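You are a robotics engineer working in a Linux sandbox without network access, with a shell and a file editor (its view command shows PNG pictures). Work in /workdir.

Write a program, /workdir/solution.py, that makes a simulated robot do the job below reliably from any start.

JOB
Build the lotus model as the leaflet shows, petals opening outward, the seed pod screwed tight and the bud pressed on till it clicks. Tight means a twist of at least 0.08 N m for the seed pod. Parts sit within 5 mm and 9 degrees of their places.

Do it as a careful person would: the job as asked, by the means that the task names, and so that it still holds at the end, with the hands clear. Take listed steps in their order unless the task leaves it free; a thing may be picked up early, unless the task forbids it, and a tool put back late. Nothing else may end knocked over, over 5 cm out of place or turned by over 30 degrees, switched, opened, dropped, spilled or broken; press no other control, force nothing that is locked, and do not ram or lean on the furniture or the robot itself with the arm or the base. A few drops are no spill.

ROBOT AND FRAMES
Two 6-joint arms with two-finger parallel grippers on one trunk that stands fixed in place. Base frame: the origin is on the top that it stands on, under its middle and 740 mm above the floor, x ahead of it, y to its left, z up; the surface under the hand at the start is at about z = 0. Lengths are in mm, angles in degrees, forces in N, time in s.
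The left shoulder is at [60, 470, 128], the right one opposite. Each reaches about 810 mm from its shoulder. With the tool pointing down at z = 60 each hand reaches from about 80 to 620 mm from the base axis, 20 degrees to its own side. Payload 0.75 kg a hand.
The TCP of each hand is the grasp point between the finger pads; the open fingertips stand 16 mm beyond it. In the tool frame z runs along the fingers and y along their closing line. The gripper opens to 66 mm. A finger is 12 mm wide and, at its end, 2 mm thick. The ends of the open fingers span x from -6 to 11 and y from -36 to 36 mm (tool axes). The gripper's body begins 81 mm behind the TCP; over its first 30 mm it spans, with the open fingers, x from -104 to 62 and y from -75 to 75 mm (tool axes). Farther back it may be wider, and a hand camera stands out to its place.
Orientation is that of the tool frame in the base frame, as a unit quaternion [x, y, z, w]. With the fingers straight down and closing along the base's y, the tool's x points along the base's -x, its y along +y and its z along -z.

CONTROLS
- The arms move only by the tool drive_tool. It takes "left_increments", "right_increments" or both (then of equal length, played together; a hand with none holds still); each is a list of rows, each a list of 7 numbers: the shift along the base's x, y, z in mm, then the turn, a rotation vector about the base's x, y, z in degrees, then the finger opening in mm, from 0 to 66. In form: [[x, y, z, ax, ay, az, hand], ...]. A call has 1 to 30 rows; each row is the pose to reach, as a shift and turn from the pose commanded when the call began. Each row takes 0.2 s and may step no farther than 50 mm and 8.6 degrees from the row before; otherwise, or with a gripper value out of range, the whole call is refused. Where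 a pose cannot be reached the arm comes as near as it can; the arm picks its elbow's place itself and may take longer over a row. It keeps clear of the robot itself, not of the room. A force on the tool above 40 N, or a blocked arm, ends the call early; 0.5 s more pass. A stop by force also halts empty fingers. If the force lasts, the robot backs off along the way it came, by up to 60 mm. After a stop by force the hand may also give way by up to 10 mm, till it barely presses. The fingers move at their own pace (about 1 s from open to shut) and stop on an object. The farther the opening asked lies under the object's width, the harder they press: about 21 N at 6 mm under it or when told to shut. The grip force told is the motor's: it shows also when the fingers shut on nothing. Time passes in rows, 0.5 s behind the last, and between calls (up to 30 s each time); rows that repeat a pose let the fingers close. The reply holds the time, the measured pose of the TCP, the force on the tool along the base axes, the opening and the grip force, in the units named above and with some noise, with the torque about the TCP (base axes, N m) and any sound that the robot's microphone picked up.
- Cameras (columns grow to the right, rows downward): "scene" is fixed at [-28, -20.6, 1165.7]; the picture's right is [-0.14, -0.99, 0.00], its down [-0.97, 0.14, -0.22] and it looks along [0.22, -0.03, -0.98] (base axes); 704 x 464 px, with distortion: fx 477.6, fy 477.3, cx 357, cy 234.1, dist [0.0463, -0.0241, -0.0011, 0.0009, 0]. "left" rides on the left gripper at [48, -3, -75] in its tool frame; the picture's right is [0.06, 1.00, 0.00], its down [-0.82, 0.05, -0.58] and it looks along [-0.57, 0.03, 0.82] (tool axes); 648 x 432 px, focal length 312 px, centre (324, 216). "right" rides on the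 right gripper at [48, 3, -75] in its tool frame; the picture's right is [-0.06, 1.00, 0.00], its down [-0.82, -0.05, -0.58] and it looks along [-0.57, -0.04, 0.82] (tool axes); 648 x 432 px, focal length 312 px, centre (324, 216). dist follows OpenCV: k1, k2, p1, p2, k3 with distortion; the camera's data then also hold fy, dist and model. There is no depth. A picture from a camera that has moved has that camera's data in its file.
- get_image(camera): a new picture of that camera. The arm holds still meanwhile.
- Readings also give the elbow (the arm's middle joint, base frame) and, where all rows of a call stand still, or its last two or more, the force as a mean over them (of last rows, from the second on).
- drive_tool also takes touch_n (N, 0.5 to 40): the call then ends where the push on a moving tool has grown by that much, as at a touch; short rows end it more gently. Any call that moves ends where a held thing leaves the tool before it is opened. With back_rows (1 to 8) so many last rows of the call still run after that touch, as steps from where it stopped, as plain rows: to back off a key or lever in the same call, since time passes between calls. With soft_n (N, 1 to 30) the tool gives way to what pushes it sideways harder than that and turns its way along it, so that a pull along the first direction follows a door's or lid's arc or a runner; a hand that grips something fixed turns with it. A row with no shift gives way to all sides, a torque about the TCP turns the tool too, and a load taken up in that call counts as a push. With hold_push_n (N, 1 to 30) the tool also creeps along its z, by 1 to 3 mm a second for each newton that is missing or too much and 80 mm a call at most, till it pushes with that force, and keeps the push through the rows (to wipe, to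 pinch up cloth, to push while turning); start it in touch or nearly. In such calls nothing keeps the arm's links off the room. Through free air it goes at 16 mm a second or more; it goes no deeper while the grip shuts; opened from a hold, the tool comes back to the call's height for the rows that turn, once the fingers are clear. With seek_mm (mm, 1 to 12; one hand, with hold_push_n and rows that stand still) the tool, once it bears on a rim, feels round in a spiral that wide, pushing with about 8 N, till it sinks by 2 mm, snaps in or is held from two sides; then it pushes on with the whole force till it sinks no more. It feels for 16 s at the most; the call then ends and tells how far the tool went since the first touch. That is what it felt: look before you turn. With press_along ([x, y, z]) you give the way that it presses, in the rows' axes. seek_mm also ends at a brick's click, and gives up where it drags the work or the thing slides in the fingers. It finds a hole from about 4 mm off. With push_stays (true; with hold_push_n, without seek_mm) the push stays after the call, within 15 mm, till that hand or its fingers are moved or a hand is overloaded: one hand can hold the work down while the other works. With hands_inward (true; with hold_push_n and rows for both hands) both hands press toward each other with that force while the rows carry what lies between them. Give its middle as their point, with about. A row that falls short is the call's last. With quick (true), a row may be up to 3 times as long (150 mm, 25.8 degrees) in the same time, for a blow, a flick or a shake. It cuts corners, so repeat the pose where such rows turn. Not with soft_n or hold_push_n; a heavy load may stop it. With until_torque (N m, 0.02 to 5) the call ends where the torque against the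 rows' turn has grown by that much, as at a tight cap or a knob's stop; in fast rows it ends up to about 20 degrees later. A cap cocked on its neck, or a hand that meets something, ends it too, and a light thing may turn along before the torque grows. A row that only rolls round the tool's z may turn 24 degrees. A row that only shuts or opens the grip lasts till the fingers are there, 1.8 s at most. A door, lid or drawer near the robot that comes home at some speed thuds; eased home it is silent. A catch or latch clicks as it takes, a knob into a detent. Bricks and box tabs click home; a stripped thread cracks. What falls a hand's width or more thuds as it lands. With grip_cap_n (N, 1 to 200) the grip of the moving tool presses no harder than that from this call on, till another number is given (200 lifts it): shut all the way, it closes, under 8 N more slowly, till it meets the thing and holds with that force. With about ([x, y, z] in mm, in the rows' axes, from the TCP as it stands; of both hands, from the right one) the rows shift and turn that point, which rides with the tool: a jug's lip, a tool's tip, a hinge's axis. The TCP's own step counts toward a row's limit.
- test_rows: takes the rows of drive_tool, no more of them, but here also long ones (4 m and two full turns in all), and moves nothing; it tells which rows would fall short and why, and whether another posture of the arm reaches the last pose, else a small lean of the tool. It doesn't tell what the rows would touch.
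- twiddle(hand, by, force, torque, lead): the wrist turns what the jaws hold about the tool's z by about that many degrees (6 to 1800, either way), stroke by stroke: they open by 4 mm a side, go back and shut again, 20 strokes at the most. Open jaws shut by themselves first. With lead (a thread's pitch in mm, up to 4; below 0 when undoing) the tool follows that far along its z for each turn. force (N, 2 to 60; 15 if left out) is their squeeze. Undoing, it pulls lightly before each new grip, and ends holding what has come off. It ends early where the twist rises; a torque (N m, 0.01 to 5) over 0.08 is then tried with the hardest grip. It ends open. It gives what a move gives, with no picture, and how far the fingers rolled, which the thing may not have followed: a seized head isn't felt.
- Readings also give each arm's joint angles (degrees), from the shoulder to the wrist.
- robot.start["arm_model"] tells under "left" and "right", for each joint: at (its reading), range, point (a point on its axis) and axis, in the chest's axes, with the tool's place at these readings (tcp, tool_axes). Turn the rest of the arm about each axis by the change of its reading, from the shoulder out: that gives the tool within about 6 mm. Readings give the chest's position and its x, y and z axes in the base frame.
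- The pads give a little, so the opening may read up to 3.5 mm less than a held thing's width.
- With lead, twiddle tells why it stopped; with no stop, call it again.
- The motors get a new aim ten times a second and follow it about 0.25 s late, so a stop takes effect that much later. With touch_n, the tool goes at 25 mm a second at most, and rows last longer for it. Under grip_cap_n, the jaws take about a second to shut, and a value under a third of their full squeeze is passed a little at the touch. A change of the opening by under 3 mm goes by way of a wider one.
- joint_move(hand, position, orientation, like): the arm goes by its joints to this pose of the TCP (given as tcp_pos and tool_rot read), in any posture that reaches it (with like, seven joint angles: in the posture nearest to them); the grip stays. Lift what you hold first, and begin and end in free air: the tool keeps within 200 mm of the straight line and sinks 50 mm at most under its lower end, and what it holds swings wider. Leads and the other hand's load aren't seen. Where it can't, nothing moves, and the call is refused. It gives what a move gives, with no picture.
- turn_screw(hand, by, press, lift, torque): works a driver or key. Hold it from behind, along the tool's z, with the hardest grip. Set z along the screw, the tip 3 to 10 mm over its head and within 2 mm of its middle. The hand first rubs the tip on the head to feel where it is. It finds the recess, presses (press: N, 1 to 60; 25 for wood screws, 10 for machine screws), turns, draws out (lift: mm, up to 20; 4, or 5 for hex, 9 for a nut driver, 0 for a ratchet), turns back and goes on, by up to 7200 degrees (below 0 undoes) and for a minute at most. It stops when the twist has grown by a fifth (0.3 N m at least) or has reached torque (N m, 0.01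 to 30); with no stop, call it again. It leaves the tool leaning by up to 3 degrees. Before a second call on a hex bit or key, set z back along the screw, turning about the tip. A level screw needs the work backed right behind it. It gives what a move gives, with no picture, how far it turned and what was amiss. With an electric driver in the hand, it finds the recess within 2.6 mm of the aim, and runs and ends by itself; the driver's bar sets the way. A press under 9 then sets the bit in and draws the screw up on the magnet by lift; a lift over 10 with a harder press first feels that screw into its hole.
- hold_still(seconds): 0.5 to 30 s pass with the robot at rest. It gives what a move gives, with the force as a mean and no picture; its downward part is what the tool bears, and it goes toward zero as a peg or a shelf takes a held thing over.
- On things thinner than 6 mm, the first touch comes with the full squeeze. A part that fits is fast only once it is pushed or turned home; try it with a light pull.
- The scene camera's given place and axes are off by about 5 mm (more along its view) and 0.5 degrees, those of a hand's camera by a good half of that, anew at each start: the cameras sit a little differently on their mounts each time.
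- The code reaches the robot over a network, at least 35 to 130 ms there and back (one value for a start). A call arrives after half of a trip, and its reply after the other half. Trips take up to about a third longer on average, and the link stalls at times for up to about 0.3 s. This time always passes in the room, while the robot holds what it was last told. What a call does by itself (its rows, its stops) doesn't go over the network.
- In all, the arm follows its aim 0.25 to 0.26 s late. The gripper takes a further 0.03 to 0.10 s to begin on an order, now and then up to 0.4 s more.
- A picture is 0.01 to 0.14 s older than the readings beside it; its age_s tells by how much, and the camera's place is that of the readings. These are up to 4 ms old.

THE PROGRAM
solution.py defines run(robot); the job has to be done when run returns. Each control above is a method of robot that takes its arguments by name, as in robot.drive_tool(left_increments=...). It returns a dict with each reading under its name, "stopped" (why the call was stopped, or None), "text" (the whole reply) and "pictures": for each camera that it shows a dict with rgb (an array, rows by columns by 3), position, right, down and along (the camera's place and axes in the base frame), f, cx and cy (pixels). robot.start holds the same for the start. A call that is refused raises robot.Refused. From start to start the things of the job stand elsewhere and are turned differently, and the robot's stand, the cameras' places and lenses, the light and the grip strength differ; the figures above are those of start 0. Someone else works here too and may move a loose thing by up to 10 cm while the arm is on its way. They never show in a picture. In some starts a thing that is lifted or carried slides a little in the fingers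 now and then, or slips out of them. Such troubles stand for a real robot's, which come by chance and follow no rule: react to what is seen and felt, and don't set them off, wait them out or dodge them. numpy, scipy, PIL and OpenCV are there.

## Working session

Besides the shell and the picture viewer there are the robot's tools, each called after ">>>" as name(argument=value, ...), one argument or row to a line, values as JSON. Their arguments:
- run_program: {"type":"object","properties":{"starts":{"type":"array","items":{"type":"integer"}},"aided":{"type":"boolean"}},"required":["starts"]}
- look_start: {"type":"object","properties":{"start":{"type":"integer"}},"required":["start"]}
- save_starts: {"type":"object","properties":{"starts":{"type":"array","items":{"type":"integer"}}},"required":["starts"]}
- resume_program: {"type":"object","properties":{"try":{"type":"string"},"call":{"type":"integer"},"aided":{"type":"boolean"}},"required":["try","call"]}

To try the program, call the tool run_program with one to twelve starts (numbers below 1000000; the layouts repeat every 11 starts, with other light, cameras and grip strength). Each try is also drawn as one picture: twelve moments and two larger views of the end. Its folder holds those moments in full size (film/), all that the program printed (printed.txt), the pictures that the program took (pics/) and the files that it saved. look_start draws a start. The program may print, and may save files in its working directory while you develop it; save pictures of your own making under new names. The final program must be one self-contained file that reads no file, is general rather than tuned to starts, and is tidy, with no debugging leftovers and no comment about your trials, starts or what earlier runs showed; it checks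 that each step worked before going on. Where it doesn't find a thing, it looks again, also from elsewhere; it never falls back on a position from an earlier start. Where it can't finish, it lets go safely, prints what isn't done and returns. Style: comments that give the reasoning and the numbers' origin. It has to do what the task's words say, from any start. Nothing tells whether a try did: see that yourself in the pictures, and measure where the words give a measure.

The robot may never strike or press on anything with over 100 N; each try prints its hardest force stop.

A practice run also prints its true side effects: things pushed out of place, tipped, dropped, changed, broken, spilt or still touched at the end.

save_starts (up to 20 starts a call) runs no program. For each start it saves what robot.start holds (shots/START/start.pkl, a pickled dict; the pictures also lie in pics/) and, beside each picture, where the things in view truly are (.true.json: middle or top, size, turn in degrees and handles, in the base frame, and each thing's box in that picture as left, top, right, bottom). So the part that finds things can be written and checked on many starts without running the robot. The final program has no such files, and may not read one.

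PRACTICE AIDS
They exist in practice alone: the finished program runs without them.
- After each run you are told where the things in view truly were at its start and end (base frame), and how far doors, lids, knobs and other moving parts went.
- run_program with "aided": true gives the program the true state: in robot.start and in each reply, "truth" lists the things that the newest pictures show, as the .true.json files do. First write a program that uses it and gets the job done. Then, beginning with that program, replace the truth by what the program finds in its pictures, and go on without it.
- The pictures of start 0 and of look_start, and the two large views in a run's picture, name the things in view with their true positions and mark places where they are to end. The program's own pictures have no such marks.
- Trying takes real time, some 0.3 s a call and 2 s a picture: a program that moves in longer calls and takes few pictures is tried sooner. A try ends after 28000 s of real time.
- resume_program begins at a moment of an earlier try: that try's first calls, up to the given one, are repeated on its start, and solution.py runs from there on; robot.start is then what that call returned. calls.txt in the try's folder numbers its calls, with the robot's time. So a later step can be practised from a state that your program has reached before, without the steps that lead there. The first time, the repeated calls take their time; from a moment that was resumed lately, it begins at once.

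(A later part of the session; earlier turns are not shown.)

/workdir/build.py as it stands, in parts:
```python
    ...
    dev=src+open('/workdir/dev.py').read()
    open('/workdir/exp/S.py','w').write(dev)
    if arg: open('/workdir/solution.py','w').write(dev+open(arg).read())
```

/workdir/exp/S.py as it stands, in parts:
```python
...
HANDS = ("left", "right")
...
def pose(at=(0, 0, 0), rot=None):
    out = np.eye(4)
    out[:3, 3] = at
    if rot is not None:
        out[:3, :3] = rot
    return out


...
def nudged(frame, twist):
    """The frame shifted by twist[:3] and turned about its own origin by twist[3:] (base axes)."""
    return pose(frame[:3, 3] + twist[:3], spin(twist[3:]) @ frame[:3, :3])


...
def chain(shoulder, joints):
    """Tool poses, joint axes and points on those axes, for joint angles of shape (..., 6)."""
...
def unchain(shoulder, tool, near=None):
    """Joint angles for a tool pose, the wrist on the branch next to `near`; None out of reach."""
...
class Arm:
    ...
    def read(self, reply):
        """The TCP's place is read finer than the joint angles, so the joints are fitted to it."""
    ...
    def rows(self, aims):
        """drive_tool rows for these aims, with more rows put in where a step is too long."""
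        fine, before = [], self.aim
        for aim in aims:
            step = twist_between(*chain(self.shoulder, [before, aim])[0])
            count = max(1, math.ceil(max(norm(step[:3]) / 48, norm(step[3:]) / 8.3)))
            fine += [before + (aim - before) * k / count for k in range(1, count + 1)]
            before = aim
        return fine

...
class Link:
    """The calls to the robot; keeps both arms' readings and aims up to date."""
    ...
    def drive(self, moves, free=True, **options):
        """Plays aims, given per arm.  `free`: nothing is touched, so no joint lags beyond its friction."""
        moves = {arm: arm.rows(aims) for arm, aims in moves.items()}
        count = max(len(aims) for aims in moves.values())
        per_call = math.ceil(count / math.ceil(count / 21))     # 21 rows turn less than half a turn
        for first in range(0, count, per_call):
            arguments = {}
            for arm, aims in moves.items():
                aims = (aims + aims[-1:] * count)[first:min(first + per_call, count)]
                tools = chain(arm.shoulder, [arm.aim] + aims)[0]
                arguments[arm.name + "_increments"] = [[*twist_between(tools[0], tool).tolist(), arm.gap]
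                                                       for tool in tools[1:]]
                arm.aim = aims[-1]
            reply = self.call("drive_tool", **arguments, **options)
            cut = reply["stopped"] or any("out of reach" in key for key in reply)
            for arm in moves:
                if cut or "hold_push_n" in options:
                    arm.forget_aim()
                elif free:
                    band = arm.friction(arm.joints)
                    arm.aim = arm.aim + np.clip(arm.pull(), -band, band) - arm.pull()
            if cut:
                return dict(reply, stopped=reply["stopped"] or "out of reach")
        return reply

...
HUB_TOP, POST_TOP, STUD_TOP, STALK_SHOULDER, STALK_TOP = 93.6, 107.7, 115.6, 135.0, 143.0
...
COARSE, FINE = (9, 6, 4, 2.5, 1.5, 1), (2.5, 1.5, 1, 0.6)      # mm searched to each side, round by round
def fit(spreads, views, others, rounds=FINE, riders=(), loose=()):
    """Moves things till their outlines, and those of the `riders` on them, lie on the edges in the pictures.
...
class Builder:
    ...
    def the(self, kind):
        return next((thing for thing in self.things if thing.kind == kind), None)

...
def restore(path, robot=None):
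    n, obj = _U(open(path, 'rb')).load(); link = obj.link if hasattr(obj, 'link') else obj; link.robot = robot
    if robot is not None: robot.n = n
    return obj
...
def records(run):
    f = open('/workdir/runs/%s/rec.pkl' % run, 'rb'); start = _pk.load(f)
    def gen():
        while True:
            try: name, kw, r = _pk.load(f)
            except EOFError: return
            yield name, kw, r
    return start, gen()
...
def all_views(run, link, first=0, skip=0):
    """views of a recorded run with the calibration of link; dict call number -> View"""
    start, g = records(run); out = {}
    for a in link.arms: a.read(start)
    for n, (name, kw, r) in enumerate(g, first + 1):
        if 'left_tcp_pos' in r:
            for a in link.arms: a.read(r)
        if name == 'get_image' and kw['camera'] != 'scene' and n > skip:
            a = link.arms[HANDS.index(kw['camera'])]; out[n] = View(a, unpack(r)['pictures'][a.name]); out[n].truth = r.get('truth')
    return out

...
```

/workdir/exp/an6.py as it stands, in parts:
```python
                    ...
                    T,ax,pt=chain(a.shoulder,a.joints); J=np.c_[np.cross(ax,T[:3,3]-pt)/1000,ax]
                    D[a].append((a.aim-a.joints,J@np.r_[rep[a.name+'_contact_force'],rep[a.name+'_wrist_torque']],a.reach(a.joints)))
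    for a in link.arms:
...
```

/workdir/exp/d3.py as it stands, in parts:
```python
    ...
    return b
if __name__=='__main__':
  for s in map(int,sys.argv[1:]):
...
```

View /workdir/v/b.png

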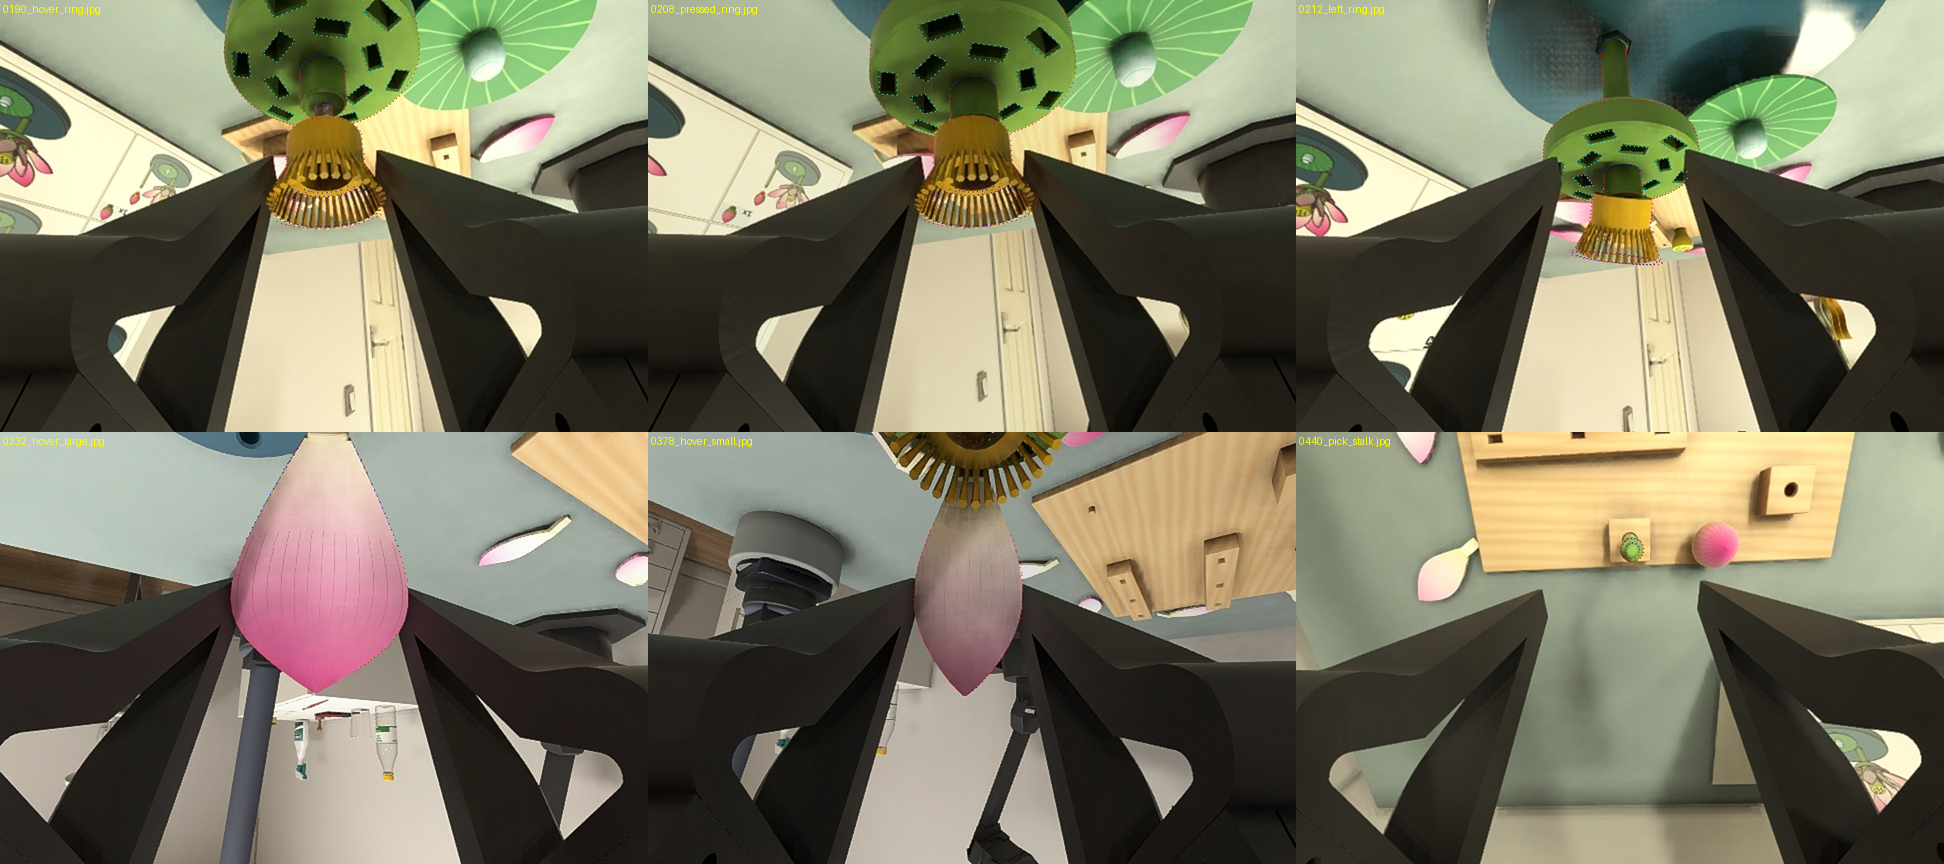

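```bash
cd /workdir
cat > exp/an7.py <<'E'
import sys; sys.path.insert(0,'/workdir/exp')
from S import *
def series(run, hand):
    start,g=records(run)
    class R: pass
    r=R(); r.start=start; link=Link(r); arm=link.arms[HANDS.index(hand)]
    T=chain(arm.shoulder,arm.aim)[0]; aim=arm.aim.copy(); out=[]
    for n,(name,kw,rep) in enumerate(g,1):
        if 'left_tcp_pos' not in rep: continue
        j0=arm.joints.copy(); arm.read(rep); rows=kw.get(hand+'_increments')
        if name!='drive_tool': 
            if kw.get('hand')==hand: break
            continue
        if rows is None: continue
        a0=aim; path=[]
        for row in rows: aim=unchain(arm.shoulder,nudged(T,np.array(row[:6])),aim); path.append(aim)
        T=nudged(T,np.array(rows[-1][:6]))
        out.append(dict(n=n,rows=len(rows),da=aim-a0,dj=arm.joints-j0,lag=aim-arm.joints,j=arm.joints.copy(),F=arm.force,t=rep['time'],path=np.array(path),tq=np.array(rep[hand+'_wrist_torque'])))
    return out
if __name__=='__main__':
    for o in series(sys.argv[1],sys.argv[2]):
        if int(sys.argv[3])<=o['n']<=int(sys.argv[4]): print('%3d %2d'%(o['n'],o['rows']),'da',' '.join('%6.2f'%v for v in o['da']),' dj',' '.join('%6.2f'%v for v in o['dj']),' lag',' '.join('%5.2f'%v for v in o['lag']))
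E
python3 exp/an7.py 010_start27 left 64 156
```

```text
 64 20 da -56.51  59.32 -37.97   2.37 -52.27   8.24  dj -55.88  59.89 -38.39   2.21 -51.46   8.66  lag -0.18 -0.98  0.04  0.19 -0.76  0.06
 66  5 da  -0.18   7.77  -6.91   0.23  -1.65  -0.82  dj  -0.14   7.55  -6.65   0.17  -1.60  -0.08  lag -0.22 -0.76 -0.21  0.24 -0.81 -0.68
 67  2 da  -0.00   0.00  -0.01  -0.31  -0.43  -0.52  dj  -0.07   0.26  -0.42   0.03  -0.49  -0.71  lag -0.16 -1.02  0.20 -0.09 -0.76 -0.49
 68  2 da  -0.00  -0.01   0.01   0.31   0.78  -0.26  dj  -0.03   0.05  -0.02   0.10   0.47  -0.68  lag -0.12 -1.07  0.23  0.12 -0.45 -0.07
 69  3 da   0.18   1.20  -1.36  -0.28   0.00   0.66  dj   0.01   1.08  -1.51  -0.20   0.49   0.58  lag  0.05 -0.96  0.38  0.04 -0.93 -0.00
 70  2 da   0.00  -0.00   0.18   0.33  -0.00   0.00  dj   0.02   0.00  -0.00   0.00  -0.00   0.12  lag  0.04 -0.96  0.56  0.37 -0.93 -0.12
 71  2 da  -0.00  -0.00   0.15   0.21   0.00  -0.16  dj   0.09   0.04   0.08   0.08  -0.17   0.09  lag -0.06 -1.00  0.64  0.50 -0.75 -0.36
 72  2 da  -0.00  -0.00   0.00  -0.43   0.44   0.24  dj   0.03   0.01   0.32   0.22  -0.10  -0.03  lag -0.09 -1.02  0.32 -0.16 -0.21 -0.10
 73  2 da  -0.00   0.00  -0.63  -0.60   0.36   0.19  dj  -0.01   0.05  -0.58  -0.41   0.81   0.00  lag -0.07 -1.06  0.28 -0.34 -0.66  0.10
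 74  2 da   0.00   0.00   0.00   0.00   0.00   0.00  dj   0.01   0.01  -0.08  -0.27   0.01   0.04  lag -0.08 -1.07  0.36 -0.07 -0.67  0.06
 75  8 da   0.03  -2.58  -6.39   0.14   7.30  -0.52  dj  -0.03  -0.60  -6.30  -0.04   7.21  -0.31  lag -0.03 -3.05  0.27  0.11 -0.57 -0.15
 77 16 da  11.76 -37.49  62.39 -29.35  13.13 102.29  dj  11.38 -38.39  62.28 -28.98  12.30 101.52  lag  0.35 -2.15  0.38 -0.26  0.26  0.62
 79  5 da  -0.22   3.13   2.15  -0.26  -3.63   2.50  dj   0.03   1.37   2.02  -0.21  -3.00   2.59  lag  0.11 -0.39  0.50 -0.31 -0.37  0.53
 80  2 da  -0.00   0.22   0.00  -0.00  -0.52  -0.18  dj   0.02   0.49   0.06  -0.01  -0.28   0.17  lag  0.08 -0.66  0.44 -0.30 -0.61  0.18
 81  2 da   0.00  -1.71  -0.01  -0.01  -0.28  -0.17  dj   0.02   0.00   0.03  -0.10  -0.62  -0.01  lag  0.07 -2.37  0.41 -0.21 -0.27  0.02
 82  2 da   0.00  -0.32  -0.01   0.08   0.37  -0.12  dj  -0.01  -0.39   0.07  -0.02  -0.03  -0.09  lag  0.08 -2.31  0.33 -0.12  0.13 -0.01
 83  2 da   0.00  -0.00  -0.00   0.09   0.27  -0.00  dj   0.01  -0.19   0.02   0.15   0.32  -0.08  lag  0.07 -2.12  0.31 -0.18  0.09  0.07
 84  2 da  -0.00   1.58   0.02  -0.19  -0.01   0.39  dj   0.03   0.10   0.01  -0.08   0.12   0.08  lag  0.04 -0.64  0.32 -0.29 -0.05  0.38
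 85  2 da  -0.00   0.00   0.00  -0.00  -0.37   0.00  dj  -0.01   0.03  -0.03   0.02   0.02   0.14  lag  0.05 -0.67  0.35 -0.31 -0.44  0.24
 86  2 da  -0.00   0.00   0.00  -0.00  -0.14   0.00  dj   0.01   0.01   0.01  -0.02  -0.01  -0.03  lag  0.03 -0.68  0.34 -0.29 -0.57  0.27
 87  2 da  -0.00   0.00   0.00  -0.00  -0.14   0.00  dj   0.01   0.03   0.01  -0.00  -0.34   0.29  lag  0.02 -0.71  0.33 -0.29 -0.38 -0.01
 89  2 da  -0.01   0.27   0.00   0.01  -0.00  -0.79  dj   0.01   0.02   0.02  -0.06  -0.06  -0.88  lag  0.01 -0.46  0.31 -0.22 -0.32  0.07
 90  2 da  -0.00   0.18   0.00   0.00  -0.00  -0.30  dj   0.00   0.08   0.05   0.01  -0.12  -0.38  lag  0.01 -0.36  0.26 -0.23 -0.20  0.15
 91  2 da   0.00   0.00  -0.00  -0.01   0.20   0.82  dj  -0.02   0.02   0.36  -0.01  -0.16   0.66  lag  0.03 -0.38 -0.10 -0.22  0.17  0.31
 92  2 da   0.00  -1.91  -0.01  -0.16   0.01   0.75  dj  -0.01   0.01  -0.00  -0.02   0.25   0.81  lag  0.04 -2.30 -0.11 -0.35 -0.07  0.24
 93  2 da  -0.00  -0.27  -0.00   0.00  -0.45  -0.49  dj  -0.00  -0.15  -0.06  -0.01  -0.01  -0.12  lag  0.04 -2.42 -0.06 -0.34 -0.52 -0.12
 94  2 da  -0.00  -0.00   0.00   0.00  -0.29  -0.32  dj   0.02  -0.23  -0.01  -0.02  -0.20  -0.49  lag  0.02 -2.19 -0.05 -0.33 -0.61  0.04
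 95  2 da   0.00   1.58   0.02  -0.00  -0.00   0.32  dj  -0.00  -0.07   0.04  -0.06  -0.56   0.31  lag  0.03 -0.53 -0.07 -0.27 -0.05  0.05
 96  2 da  -0.00   0.22   0.00   0.01   0.44  -0.57  dj   0.03   0.06  -0.01  -0.13   0.10  -0.43  lag -0.01 -0.38 -0.06 -0.13  0.29 -0.09
 97  2 da  -0.13   0.58  -0.03   0.25   0.13   0.23  dj  -0.02   0.35   0.01   0.24   0.39  -0.25  lag -0.12 -0.15 -0.10 -0.12  0.03  0.39
 98  2 da  -0.00   0.27   0.86  -0.30  -0.84   0.31  dj  -0.11   0.17   0.39  -0.29  -0.61   0.51  lag -0.01 -0.05  0.37 -0.13 -0.19  0.20
 99  2 da   0.01   0.28   0.26   0.06  -0.46   0.31  dj  -0.02   0.31   0.37  -0.22  -0.70   0.68  lag  0.02 -0.08  0.26  0.15  0.05 -0.17
100  2 da   0.23   0.28   0.03  -0.13  -0.45   0.32  dj   0.01   0.41   0.02  -0.09  -0.19   0.40  lag  0.25 -0.21  0.27  0.12 -0.22 -0.26
101  2 da  -0.00   0.29   0.47  -0.13  -0.45   0.24  dj   0.02   0.27   0.30  -0.10  -0.50   0.20  lag  0.23 -0.20  0.45  0.09 -0.17 -0.22
102  2 da  -0.07   0.29   0.24  -0.13  -0.45   0.40  dj   0.02   0.27   0.25  -0.16  -0.42   0.30  lag  0.14 -0.17  0.44  0.12 -0.21 -0.12
103  2 da  -0.18   0.30   0.24  -0.13  -0.45   0.32  dj   0.01   0.19   0.39  -0.23  -0.69   0.18  lag -0.04 -0.07  0.29  0.21  0.03  0.02
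104  2 da  -0.00   0.30   0.02  -0.14  -0.45   0.32  dj  -0.08   0.46  -0.03  -0.00  -0.19   0.02  lag  0.04 -0.22  0.34  0.08 -0.23  0.32
105  2 da   0.24   0.31   0.44  -0.14  -0.45   0.32  dj   0.04  -0.02   0.10  -0.22  -0.20  -0.01  lag  0.24  0.11  0.68  0.16 -0.47  0.65
106  2 da  -0.00   0.31   0.22  -0.14  -0.45   0.33  dj   0.08   0.01   0.11  -0.28  -0.19   0.23  lag  0.16  0.41  0.79  0.29 -0.72  0.75
107  2 da  -0.24   0.32   0.22  -0.15  -0.44   0.33  dj   0.05  -0.11   0.30  -0.44  -0.42   0.26  lag -0.13  0.84  0.71  0.58 -0.75  0.82
108  2 da  -0.00   0.32   0.21  -0.15  -0.44   0.33  dj  -0.02   0.02  -0.01   0.04   0.02   0.13  lag -0.11  1.14  0.93  0.39 -1.22  1.02
109  2 da  -0.00   0.33   0.20  -0.15  -0.44   0.33  dj  -0.04  -0.01   0.02  -0.01  -0.21   0.08  lag -0.08  1.48  1.12  0.25 -1.45  1.27
110  2 da  -0.00   0.33   0.20  -0.16  -0.44   0.33  dj   0.01   0.04   0.28  -0.31  -0.46   0.31  lag -0.08  1.77  1.04  0.40 -1.43  1.30
112  1 da   0.00   0.00   0.00   0.00   0.00   0.00  dj  -0.02   0.00   0.04  -0.00  -0.07   0.00  lag -0.07  1.76  1.00  0.40 -1.36  1.30
113  2 da   0.00   0.00   0.00   0.00   0.00   0.00  dj   0.06   0.28  -0.02  -0.53  -0.35   0.88  lag -0.13  1.48  1.02  0.93 -1.01  0.42
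114  8 da   3.65  -4.44  -3.36   2.13   7.21  -0.73  dj   3.33  -0.70  -2.10   3.11   6.08  -0.29  lag  0.19 -2.27 -0.24 -0.05  0.12 -0.01
116 20 da  -0.26  16.57 -40.58  17.61  20.89 -129.76  dj  -0.05  14.72 -40.10  17.43  20.66 -129.27  lag -0.01 -0.42 -0.72  0.13  0.35 -0.50
117 19 da  -0.00  18.16 -35.47  14.38  13.25 -117.53  dj   0.02  18.88 -36.93  14.63  13.99 -117.81  lag -0.04 -1.14  0.74 -0.13 -0.39 -0.22
119  7 da  -0.19  -3.49  15.03  -0.04 -12.03  -0.34  dj  -0.22  -2.48  15.13  -0.01 -11.96  -0.61  lag -0.01 -2.15  0.64 -0.16 -0.45  0.05
120  2 da  -0.00  -1.12   0.05   0.34   0.63   0.13  dj   0.00  -0.21   0.12  -0.03   0.33   0.01  lag -0.01 -3.05  0.57  0.21 -0.15  0.18
121  2 da   0.00  -0.93  -0.03   0.20  -0.48   0.14  dj   0.02  -0.90   0.02   0.34  -0.17   0.27  lag -0.02 -3.08  0.51  0.06 -0.46  0.04
122  3 da   0.20  -0.41   2.10  -0.40  -1.94  -0.08  dj   0.10  -0.22   1.45  -0.13  -1.57   0.04  lag  0.08 -3.27  1.16 -0.20 -0.83 -0.08
123  2 da  -0.00  -0.00   0.13  -0.29   0.00  -0.00  dj   0.00  -0.18   0.62  -0.00  -0.37  -0.01  lag  0.08 -3.08  0.67 -0.49 -0.45 -0.07
124  2 da   0.00  -0.00  -0.23  -0.30  -0.00  -0.00  dj   0.01  -0.47   0.50  -0.59  -0.41  -0.12  lag  0.07 -2.62 -0.06 -0.19 -0.05  0.05
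125  2 da   0.00  -0.01   0.83   0.27  -0.76   0.01  dj  -0.01  -0.01   0.28   0.01  -0.43   0.04  lag  0.08 -2.62  0.49  0.07 -0.38  0.02
126  2 da   0.00   0.00  -0.00   0.30  -0.00   0.00  dj   0.01  -0.02   0.00   0.00   0.01   0.00  lag  0.07 -2.60  0.49  0.37 -0.39  0.02
127  2 da   0.00   0.00   0.00   0.00   0.00   0.00  dj   0.00  -0.08   0.10   0.49  -0.01  -0.00  lag  0.07 -2.52  0.39 -0.11 -0.38  0.02
128  8 da   0.01   2.11  -9.69   0.34   8.69   0.19  dj   0.00   0.44  -9.21   0.22   8.24   0.09  lag  0.08 -0.84 -0.08  0.01  0.07  0.12
130 16 da  -9.21 -12.16  17.39  -0.83  -6.08 103.62  dj  -8.90  -9.98  16.82  -0.87  -5.71 103.58  lag -0.24 -3.01  0.49  0.05 -0.30  0.16
131 15 da  -7.46  -8.80  14.37  -0.39  -5.13  82.92  dj  -7.54  -9.18  14.51  -0.36  -4.98  82.82  lag -0.16 -2.63  0.35  0.02 -0.45  0.26
133  5 da   0.35   0.41   3.83   0.38  -4.57   0.26  dj   0.22  -0.11   3.67   0.10  -4.51   0.49  lag -0.03 -2.11  0.51  0.29 -0.51  0.03
134  2 da  -0.00   1.51   0.03   0.12  -0.01  -0.32  dj   0.02   0.01   0.42   0.49  -0.39  -0.12  lag -0.05 -0.61  0.12 -0.08 -0.13 -0.17
135  2 da  -0.00   0.00  -0.00  -0.41  -0.00  -0.16  dj   0.01   0.01   0.00  -0.10  -0.00  -0.30  lag -0.06 -0.61  0.12 -0.39 -0.13 -0.04
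136  2 da   0.00   0.00   0.00  -0.33  -0.00   0.16  dj  -0.02   0.08  -0.00  -0.71   0.00   0.10  lag -0.04 -0.69  0.12 -0.02 -0.13  0.03
137  2 da   0.00   0.00  -0.00   0.41   0.00   0.00  dj   0.03   0.04   0.04   0.12   0.09   0.02  lag -0.07 -0.74  0.08  0.28 -0.22  0.01
138  2 da   0.00  -1.91  -0.02   0.24   0.01   0.21  dj  -0.05  -0.01   0.04   0.50   0.05   0.18  lag -0.03 -2.64  0.03  0.02 -0.26  0.04
139  2 da  -0.00   0.00  -0.32  -0.18  -0.00  -0.33  dj   0.01  -0.06  -0.30   0.00   0.13  -0.11  lag -0.03 -2.58  0.01 -0.17 -0.39 -0.18
140  2 da  -0.00  -0.00   0.00  -0.20  -0.00  -0.00  dj  -0.10  -0.04  -0.10  -0.33  -0.02  -0.37  lag  0.07 -2.54  0.11 -0.04 -0.37  0.19
141  2 da   0.00  -0.00   0.57   0.33   0.00   0.24  dj   0.08  -0.02   0.21   0.06   0.02   0.49  lag -0.01 -2.52  0.46  0.24 -0.39 -0.07
143  2 da  -0.00   1.90   0.04   0.16  -0.29  -0.26  dj   0.01  -0.03   0.68   0.26  -0.79  -0.28  lag -0.02 -0.59 -0.17  0.14  0.11 -0.05
144  2 da  -0.00  -2.00  -0.03  -0.20   0.01  -0.00  dj  -0.01   0.04  -0.17   0.01   0.39   0.07  lag -0.01 -2.63 -0.03 -0.07 -0.28 -0.12
145  2 da  -0.00   0.00   0.00  -0.11  -0.28  -0.00  dj   0.03  -0.04  -0.00  -0.29  -0.01   0.02  lag -0.04 -2.58 -0.02  0.11 -0.55 -0.14
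146  2 da   0.00   0.00   0.00   0.13  -0.25   0.00  dj  -0.02  -0.03  -0.07   0.17  -0.40  -0.02  lag -0.02 -2.56  0.05  0.07 -0.40 -0.12
147  2 da  -0.00  -0.00  -0.00   0.00   0.47  -0.11  dj   0.03  -0.12   0.07   0.04   0.29  -0.11  lag -0.05 -2.44 -0.02  0.04 -0.22 -0.13
148  2 da   0.00   0.00   0.00  -0.20  -0.43   0.24  dj  -0.02  -0.01  -0.04   0.06  -0.16  -0.11  lag -0.03 -2.43  0.02 -0.23 -0.49  0.22
149  2 da   0.00   1.78   0.04  -0.13  -0.01  -0.00  dj   0.01  -0.01  -0.03  -0.29  -0.40   0.02  lag -0.04 -0.65  0.09 -0.06 -0.10  0.20
150  2 da   0.00   0.13  -0.00   0.16   0.51   0.18  dj  -0.00   0.11  -0.02  -0.01   0.37   0.41  lag -0.04 -0.63  0.10  0.11  0.04 -0.02
151  2 da  -0.23   0.28   0.53   0.35  -0.53  -0.38  dj  -0.06   0.11   0.40   0.32  -0.29  -0.11  lag -0.21 -0.46  0.23  0.14 -0.20 -0.29
152  2 da  -0.00   0.09   0.43  -0.00  -0.53   0.00  dj  -0.05   0.17   0.38   0.09  -0.51  -0.10  lag -0.16 -0.54  0.28  0.05 -0.22 -0.19
153  2 da  -0.00   0.10   0.43  -0.18  -0.52  -0.00  dj  -0.05   0.10   0.40   0.12  -0.49  -0.10  lag -0.11 -0.53  0.31 -0.25 -0.25 -0.09
154  2 da   0.24   0.10   0.42  -0.00  -0.52   0.00  dj  -0.01   0.03   0.53  -0.01  -0.61  -0.02  lag  0.15 -0.46  0.20 -0.24 -0.16 -0.07
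155  2 da  -0.00   0.11   0.41  -0.00  -0.52   0.00  dj   0.00   0.12   0.21   0.01  -0.28   0.02  lag  0.14 -0.46  0.40 -0.25 -0.40 -0.09
156  2 da  -0.00   0.11   0.40  -0.00  -0.52   0.00  dj   0.00   0.20   0.37  -0.00  -0.53  -0.01  lag  0.14 -0.54  0.43 -0.25 -0.39 -0.08
```

```bash
cd /workdir; export OMP_NUM_THREADS=1 OPENBLAS_NUM_THREADS=1; stat -c '%y %n' runs/010_start22/dv/0222* runs/010_start22/dv/0227*; cat > exp/an8.py <<'E'
import sys; sys.path.insert(0,'/workdir/exp')
from an7 import *
for run,hand,hi in (('010_start27','left',440),('010_start27','right',440),('010_start22','right',222),('010_start22','left',141)):
    o=[x for x in series(run,hand) if 63<x['n']<hi]; sh=np.array([60,470 if hand=='left' else -470,128.])
    tau=[]
    for x in o:
        T,ax,pt=chain(sh,x['j']); tau.append(np.cross(ax,T[:3,3]-pt)@x['F']/1000+ax@x['tq'])
    tau=np.array(tau); lag=np.array([x['lag'] for x in o]); J=np.array([x['j'] for x in o])
    small=np.array([np.abs(b['dj']).max()<3 for b in o[1:]])
    dt,dl=np.diff(tau,axis=0)[small],np.diff(lag,axis=0)[small]
    k=(dt*dl).sum(0)/(dl*dl).sum(0); print(run,hand,'K Nm/deg',k,'res deg',(dt/k-dl).std(0),'sd',dl.std(0))
    c=lag-tau/k; print('   centre sd',c.std(0), ' tau/k range',np.percentile(tau/k,[5,95],axis=0).round(2).tolist())
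b=restore('runs/010_start22/after_pod227.ck')
V=all_views('010_start22',b.link)
pod,stem=b.the('pod'),b.the('stem')
for n in (227,):
  for z in (2,4,6):
    pod.pose=pose(Z*(POST_TOP+z)); fit({pod:[1,1,3,1,1,1],stem:[1,1,1,.3,.3,1]},[V[n]],b.things,COARSE[2:]+(0.6,)); print(n,z,pod.pose[:3,3]-Z*POST_TOP,pod.support,pod.doubt)
E
python3 exp/an8.py
```

```text
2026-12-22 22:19:17.978645349 +0000 runs/010_start22/dv/0222_pressed_pod.jpg
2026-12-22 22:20:54.714191642 +0000 runs/010_start22/dv/0227_left_pod.jpg
010_start27 left K Nm/deg [-1.6  -0.97 -2.32 -0.35 -0.55 -0.02] res deg [0.32 0.91 0.55 0.65 1.42 2.14] sd [0.08 0.68 0.22 0.25 0.24 0.24]
   centre sd [0.3  1.91 0.72 1.23 1.94 2.01]  tau/k range [[-0.53, -1.97, -1.19, -1.01, -3.9, -2.59], [0.48, 6.44, 2.07, 3.06, 3.5, 3.49]]
010_start27 right K Nm/deg [-0.73 -2.43 -4.11 -0.35  0.01 -0.04] res deg [  1.29   0.64   0.52   0.74 244.92   0.92] sd [0.07 0.29 0.29 0.26 0.26 0.31]
   centre sd [  1.07   0.92   0.47   0.78 269.15   0.75]  tau/k range [[-1.16, -1.03, -0.75, -1.57, -530.93, -1.13], [2.38, 2.18, 1.13, 1.21, 390.79, 1.33]]
010_start22 right K Nm/deg [-0.68 -0.7  -4.33 -0.41  0.22 -0.02] res deg [0.53 1.38 0.27 0.49 3.16 1.79] sd [0.08 0.68 0.18 0.16 0.27 0.2 ]
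   centre sd [0.55 3.76 0.3  0.4  3.97 1.39]  tau/k range [[-0.49, -1.9, -0.3, -0.75, -6.98, -2.32], [1.57, 12.76, 1.64, 0.71, 5.97, 2.36]]
010_start22 left K Nm/deg [ 4.26 -2.14 -3.49  0.04 -0.04 -0.11] res deg [ 0.08  0.92  0.74  3.34 42.98  0.28] sd [0.03 0.51 0.25 0.09 0.22 0.09]
   centre sd [ 0.19  1.45  0.83  3.02 46.99  0.23]  tau/k range [[-0.2, -1.08, -0.91, -6.78, -59.82, -0.34], [0.11, 4.95, 2.04, 3.42, 85.69, 0.27]]
227 2 [0.24 0.28 5.52] 0.9126171709372144 [0.27 0.32 0.42 0.65 0.56 0.92]
227 4 [0.18 0.27 5.53] 0.9106865689517782 [0.28 0.32 0.42 0.65 0.56 0.92]
227 6 [0.14 0.24 5.56] 0.9107589165620046 [0.28 0.32 0.42 0.65 0.56 0.92]
```

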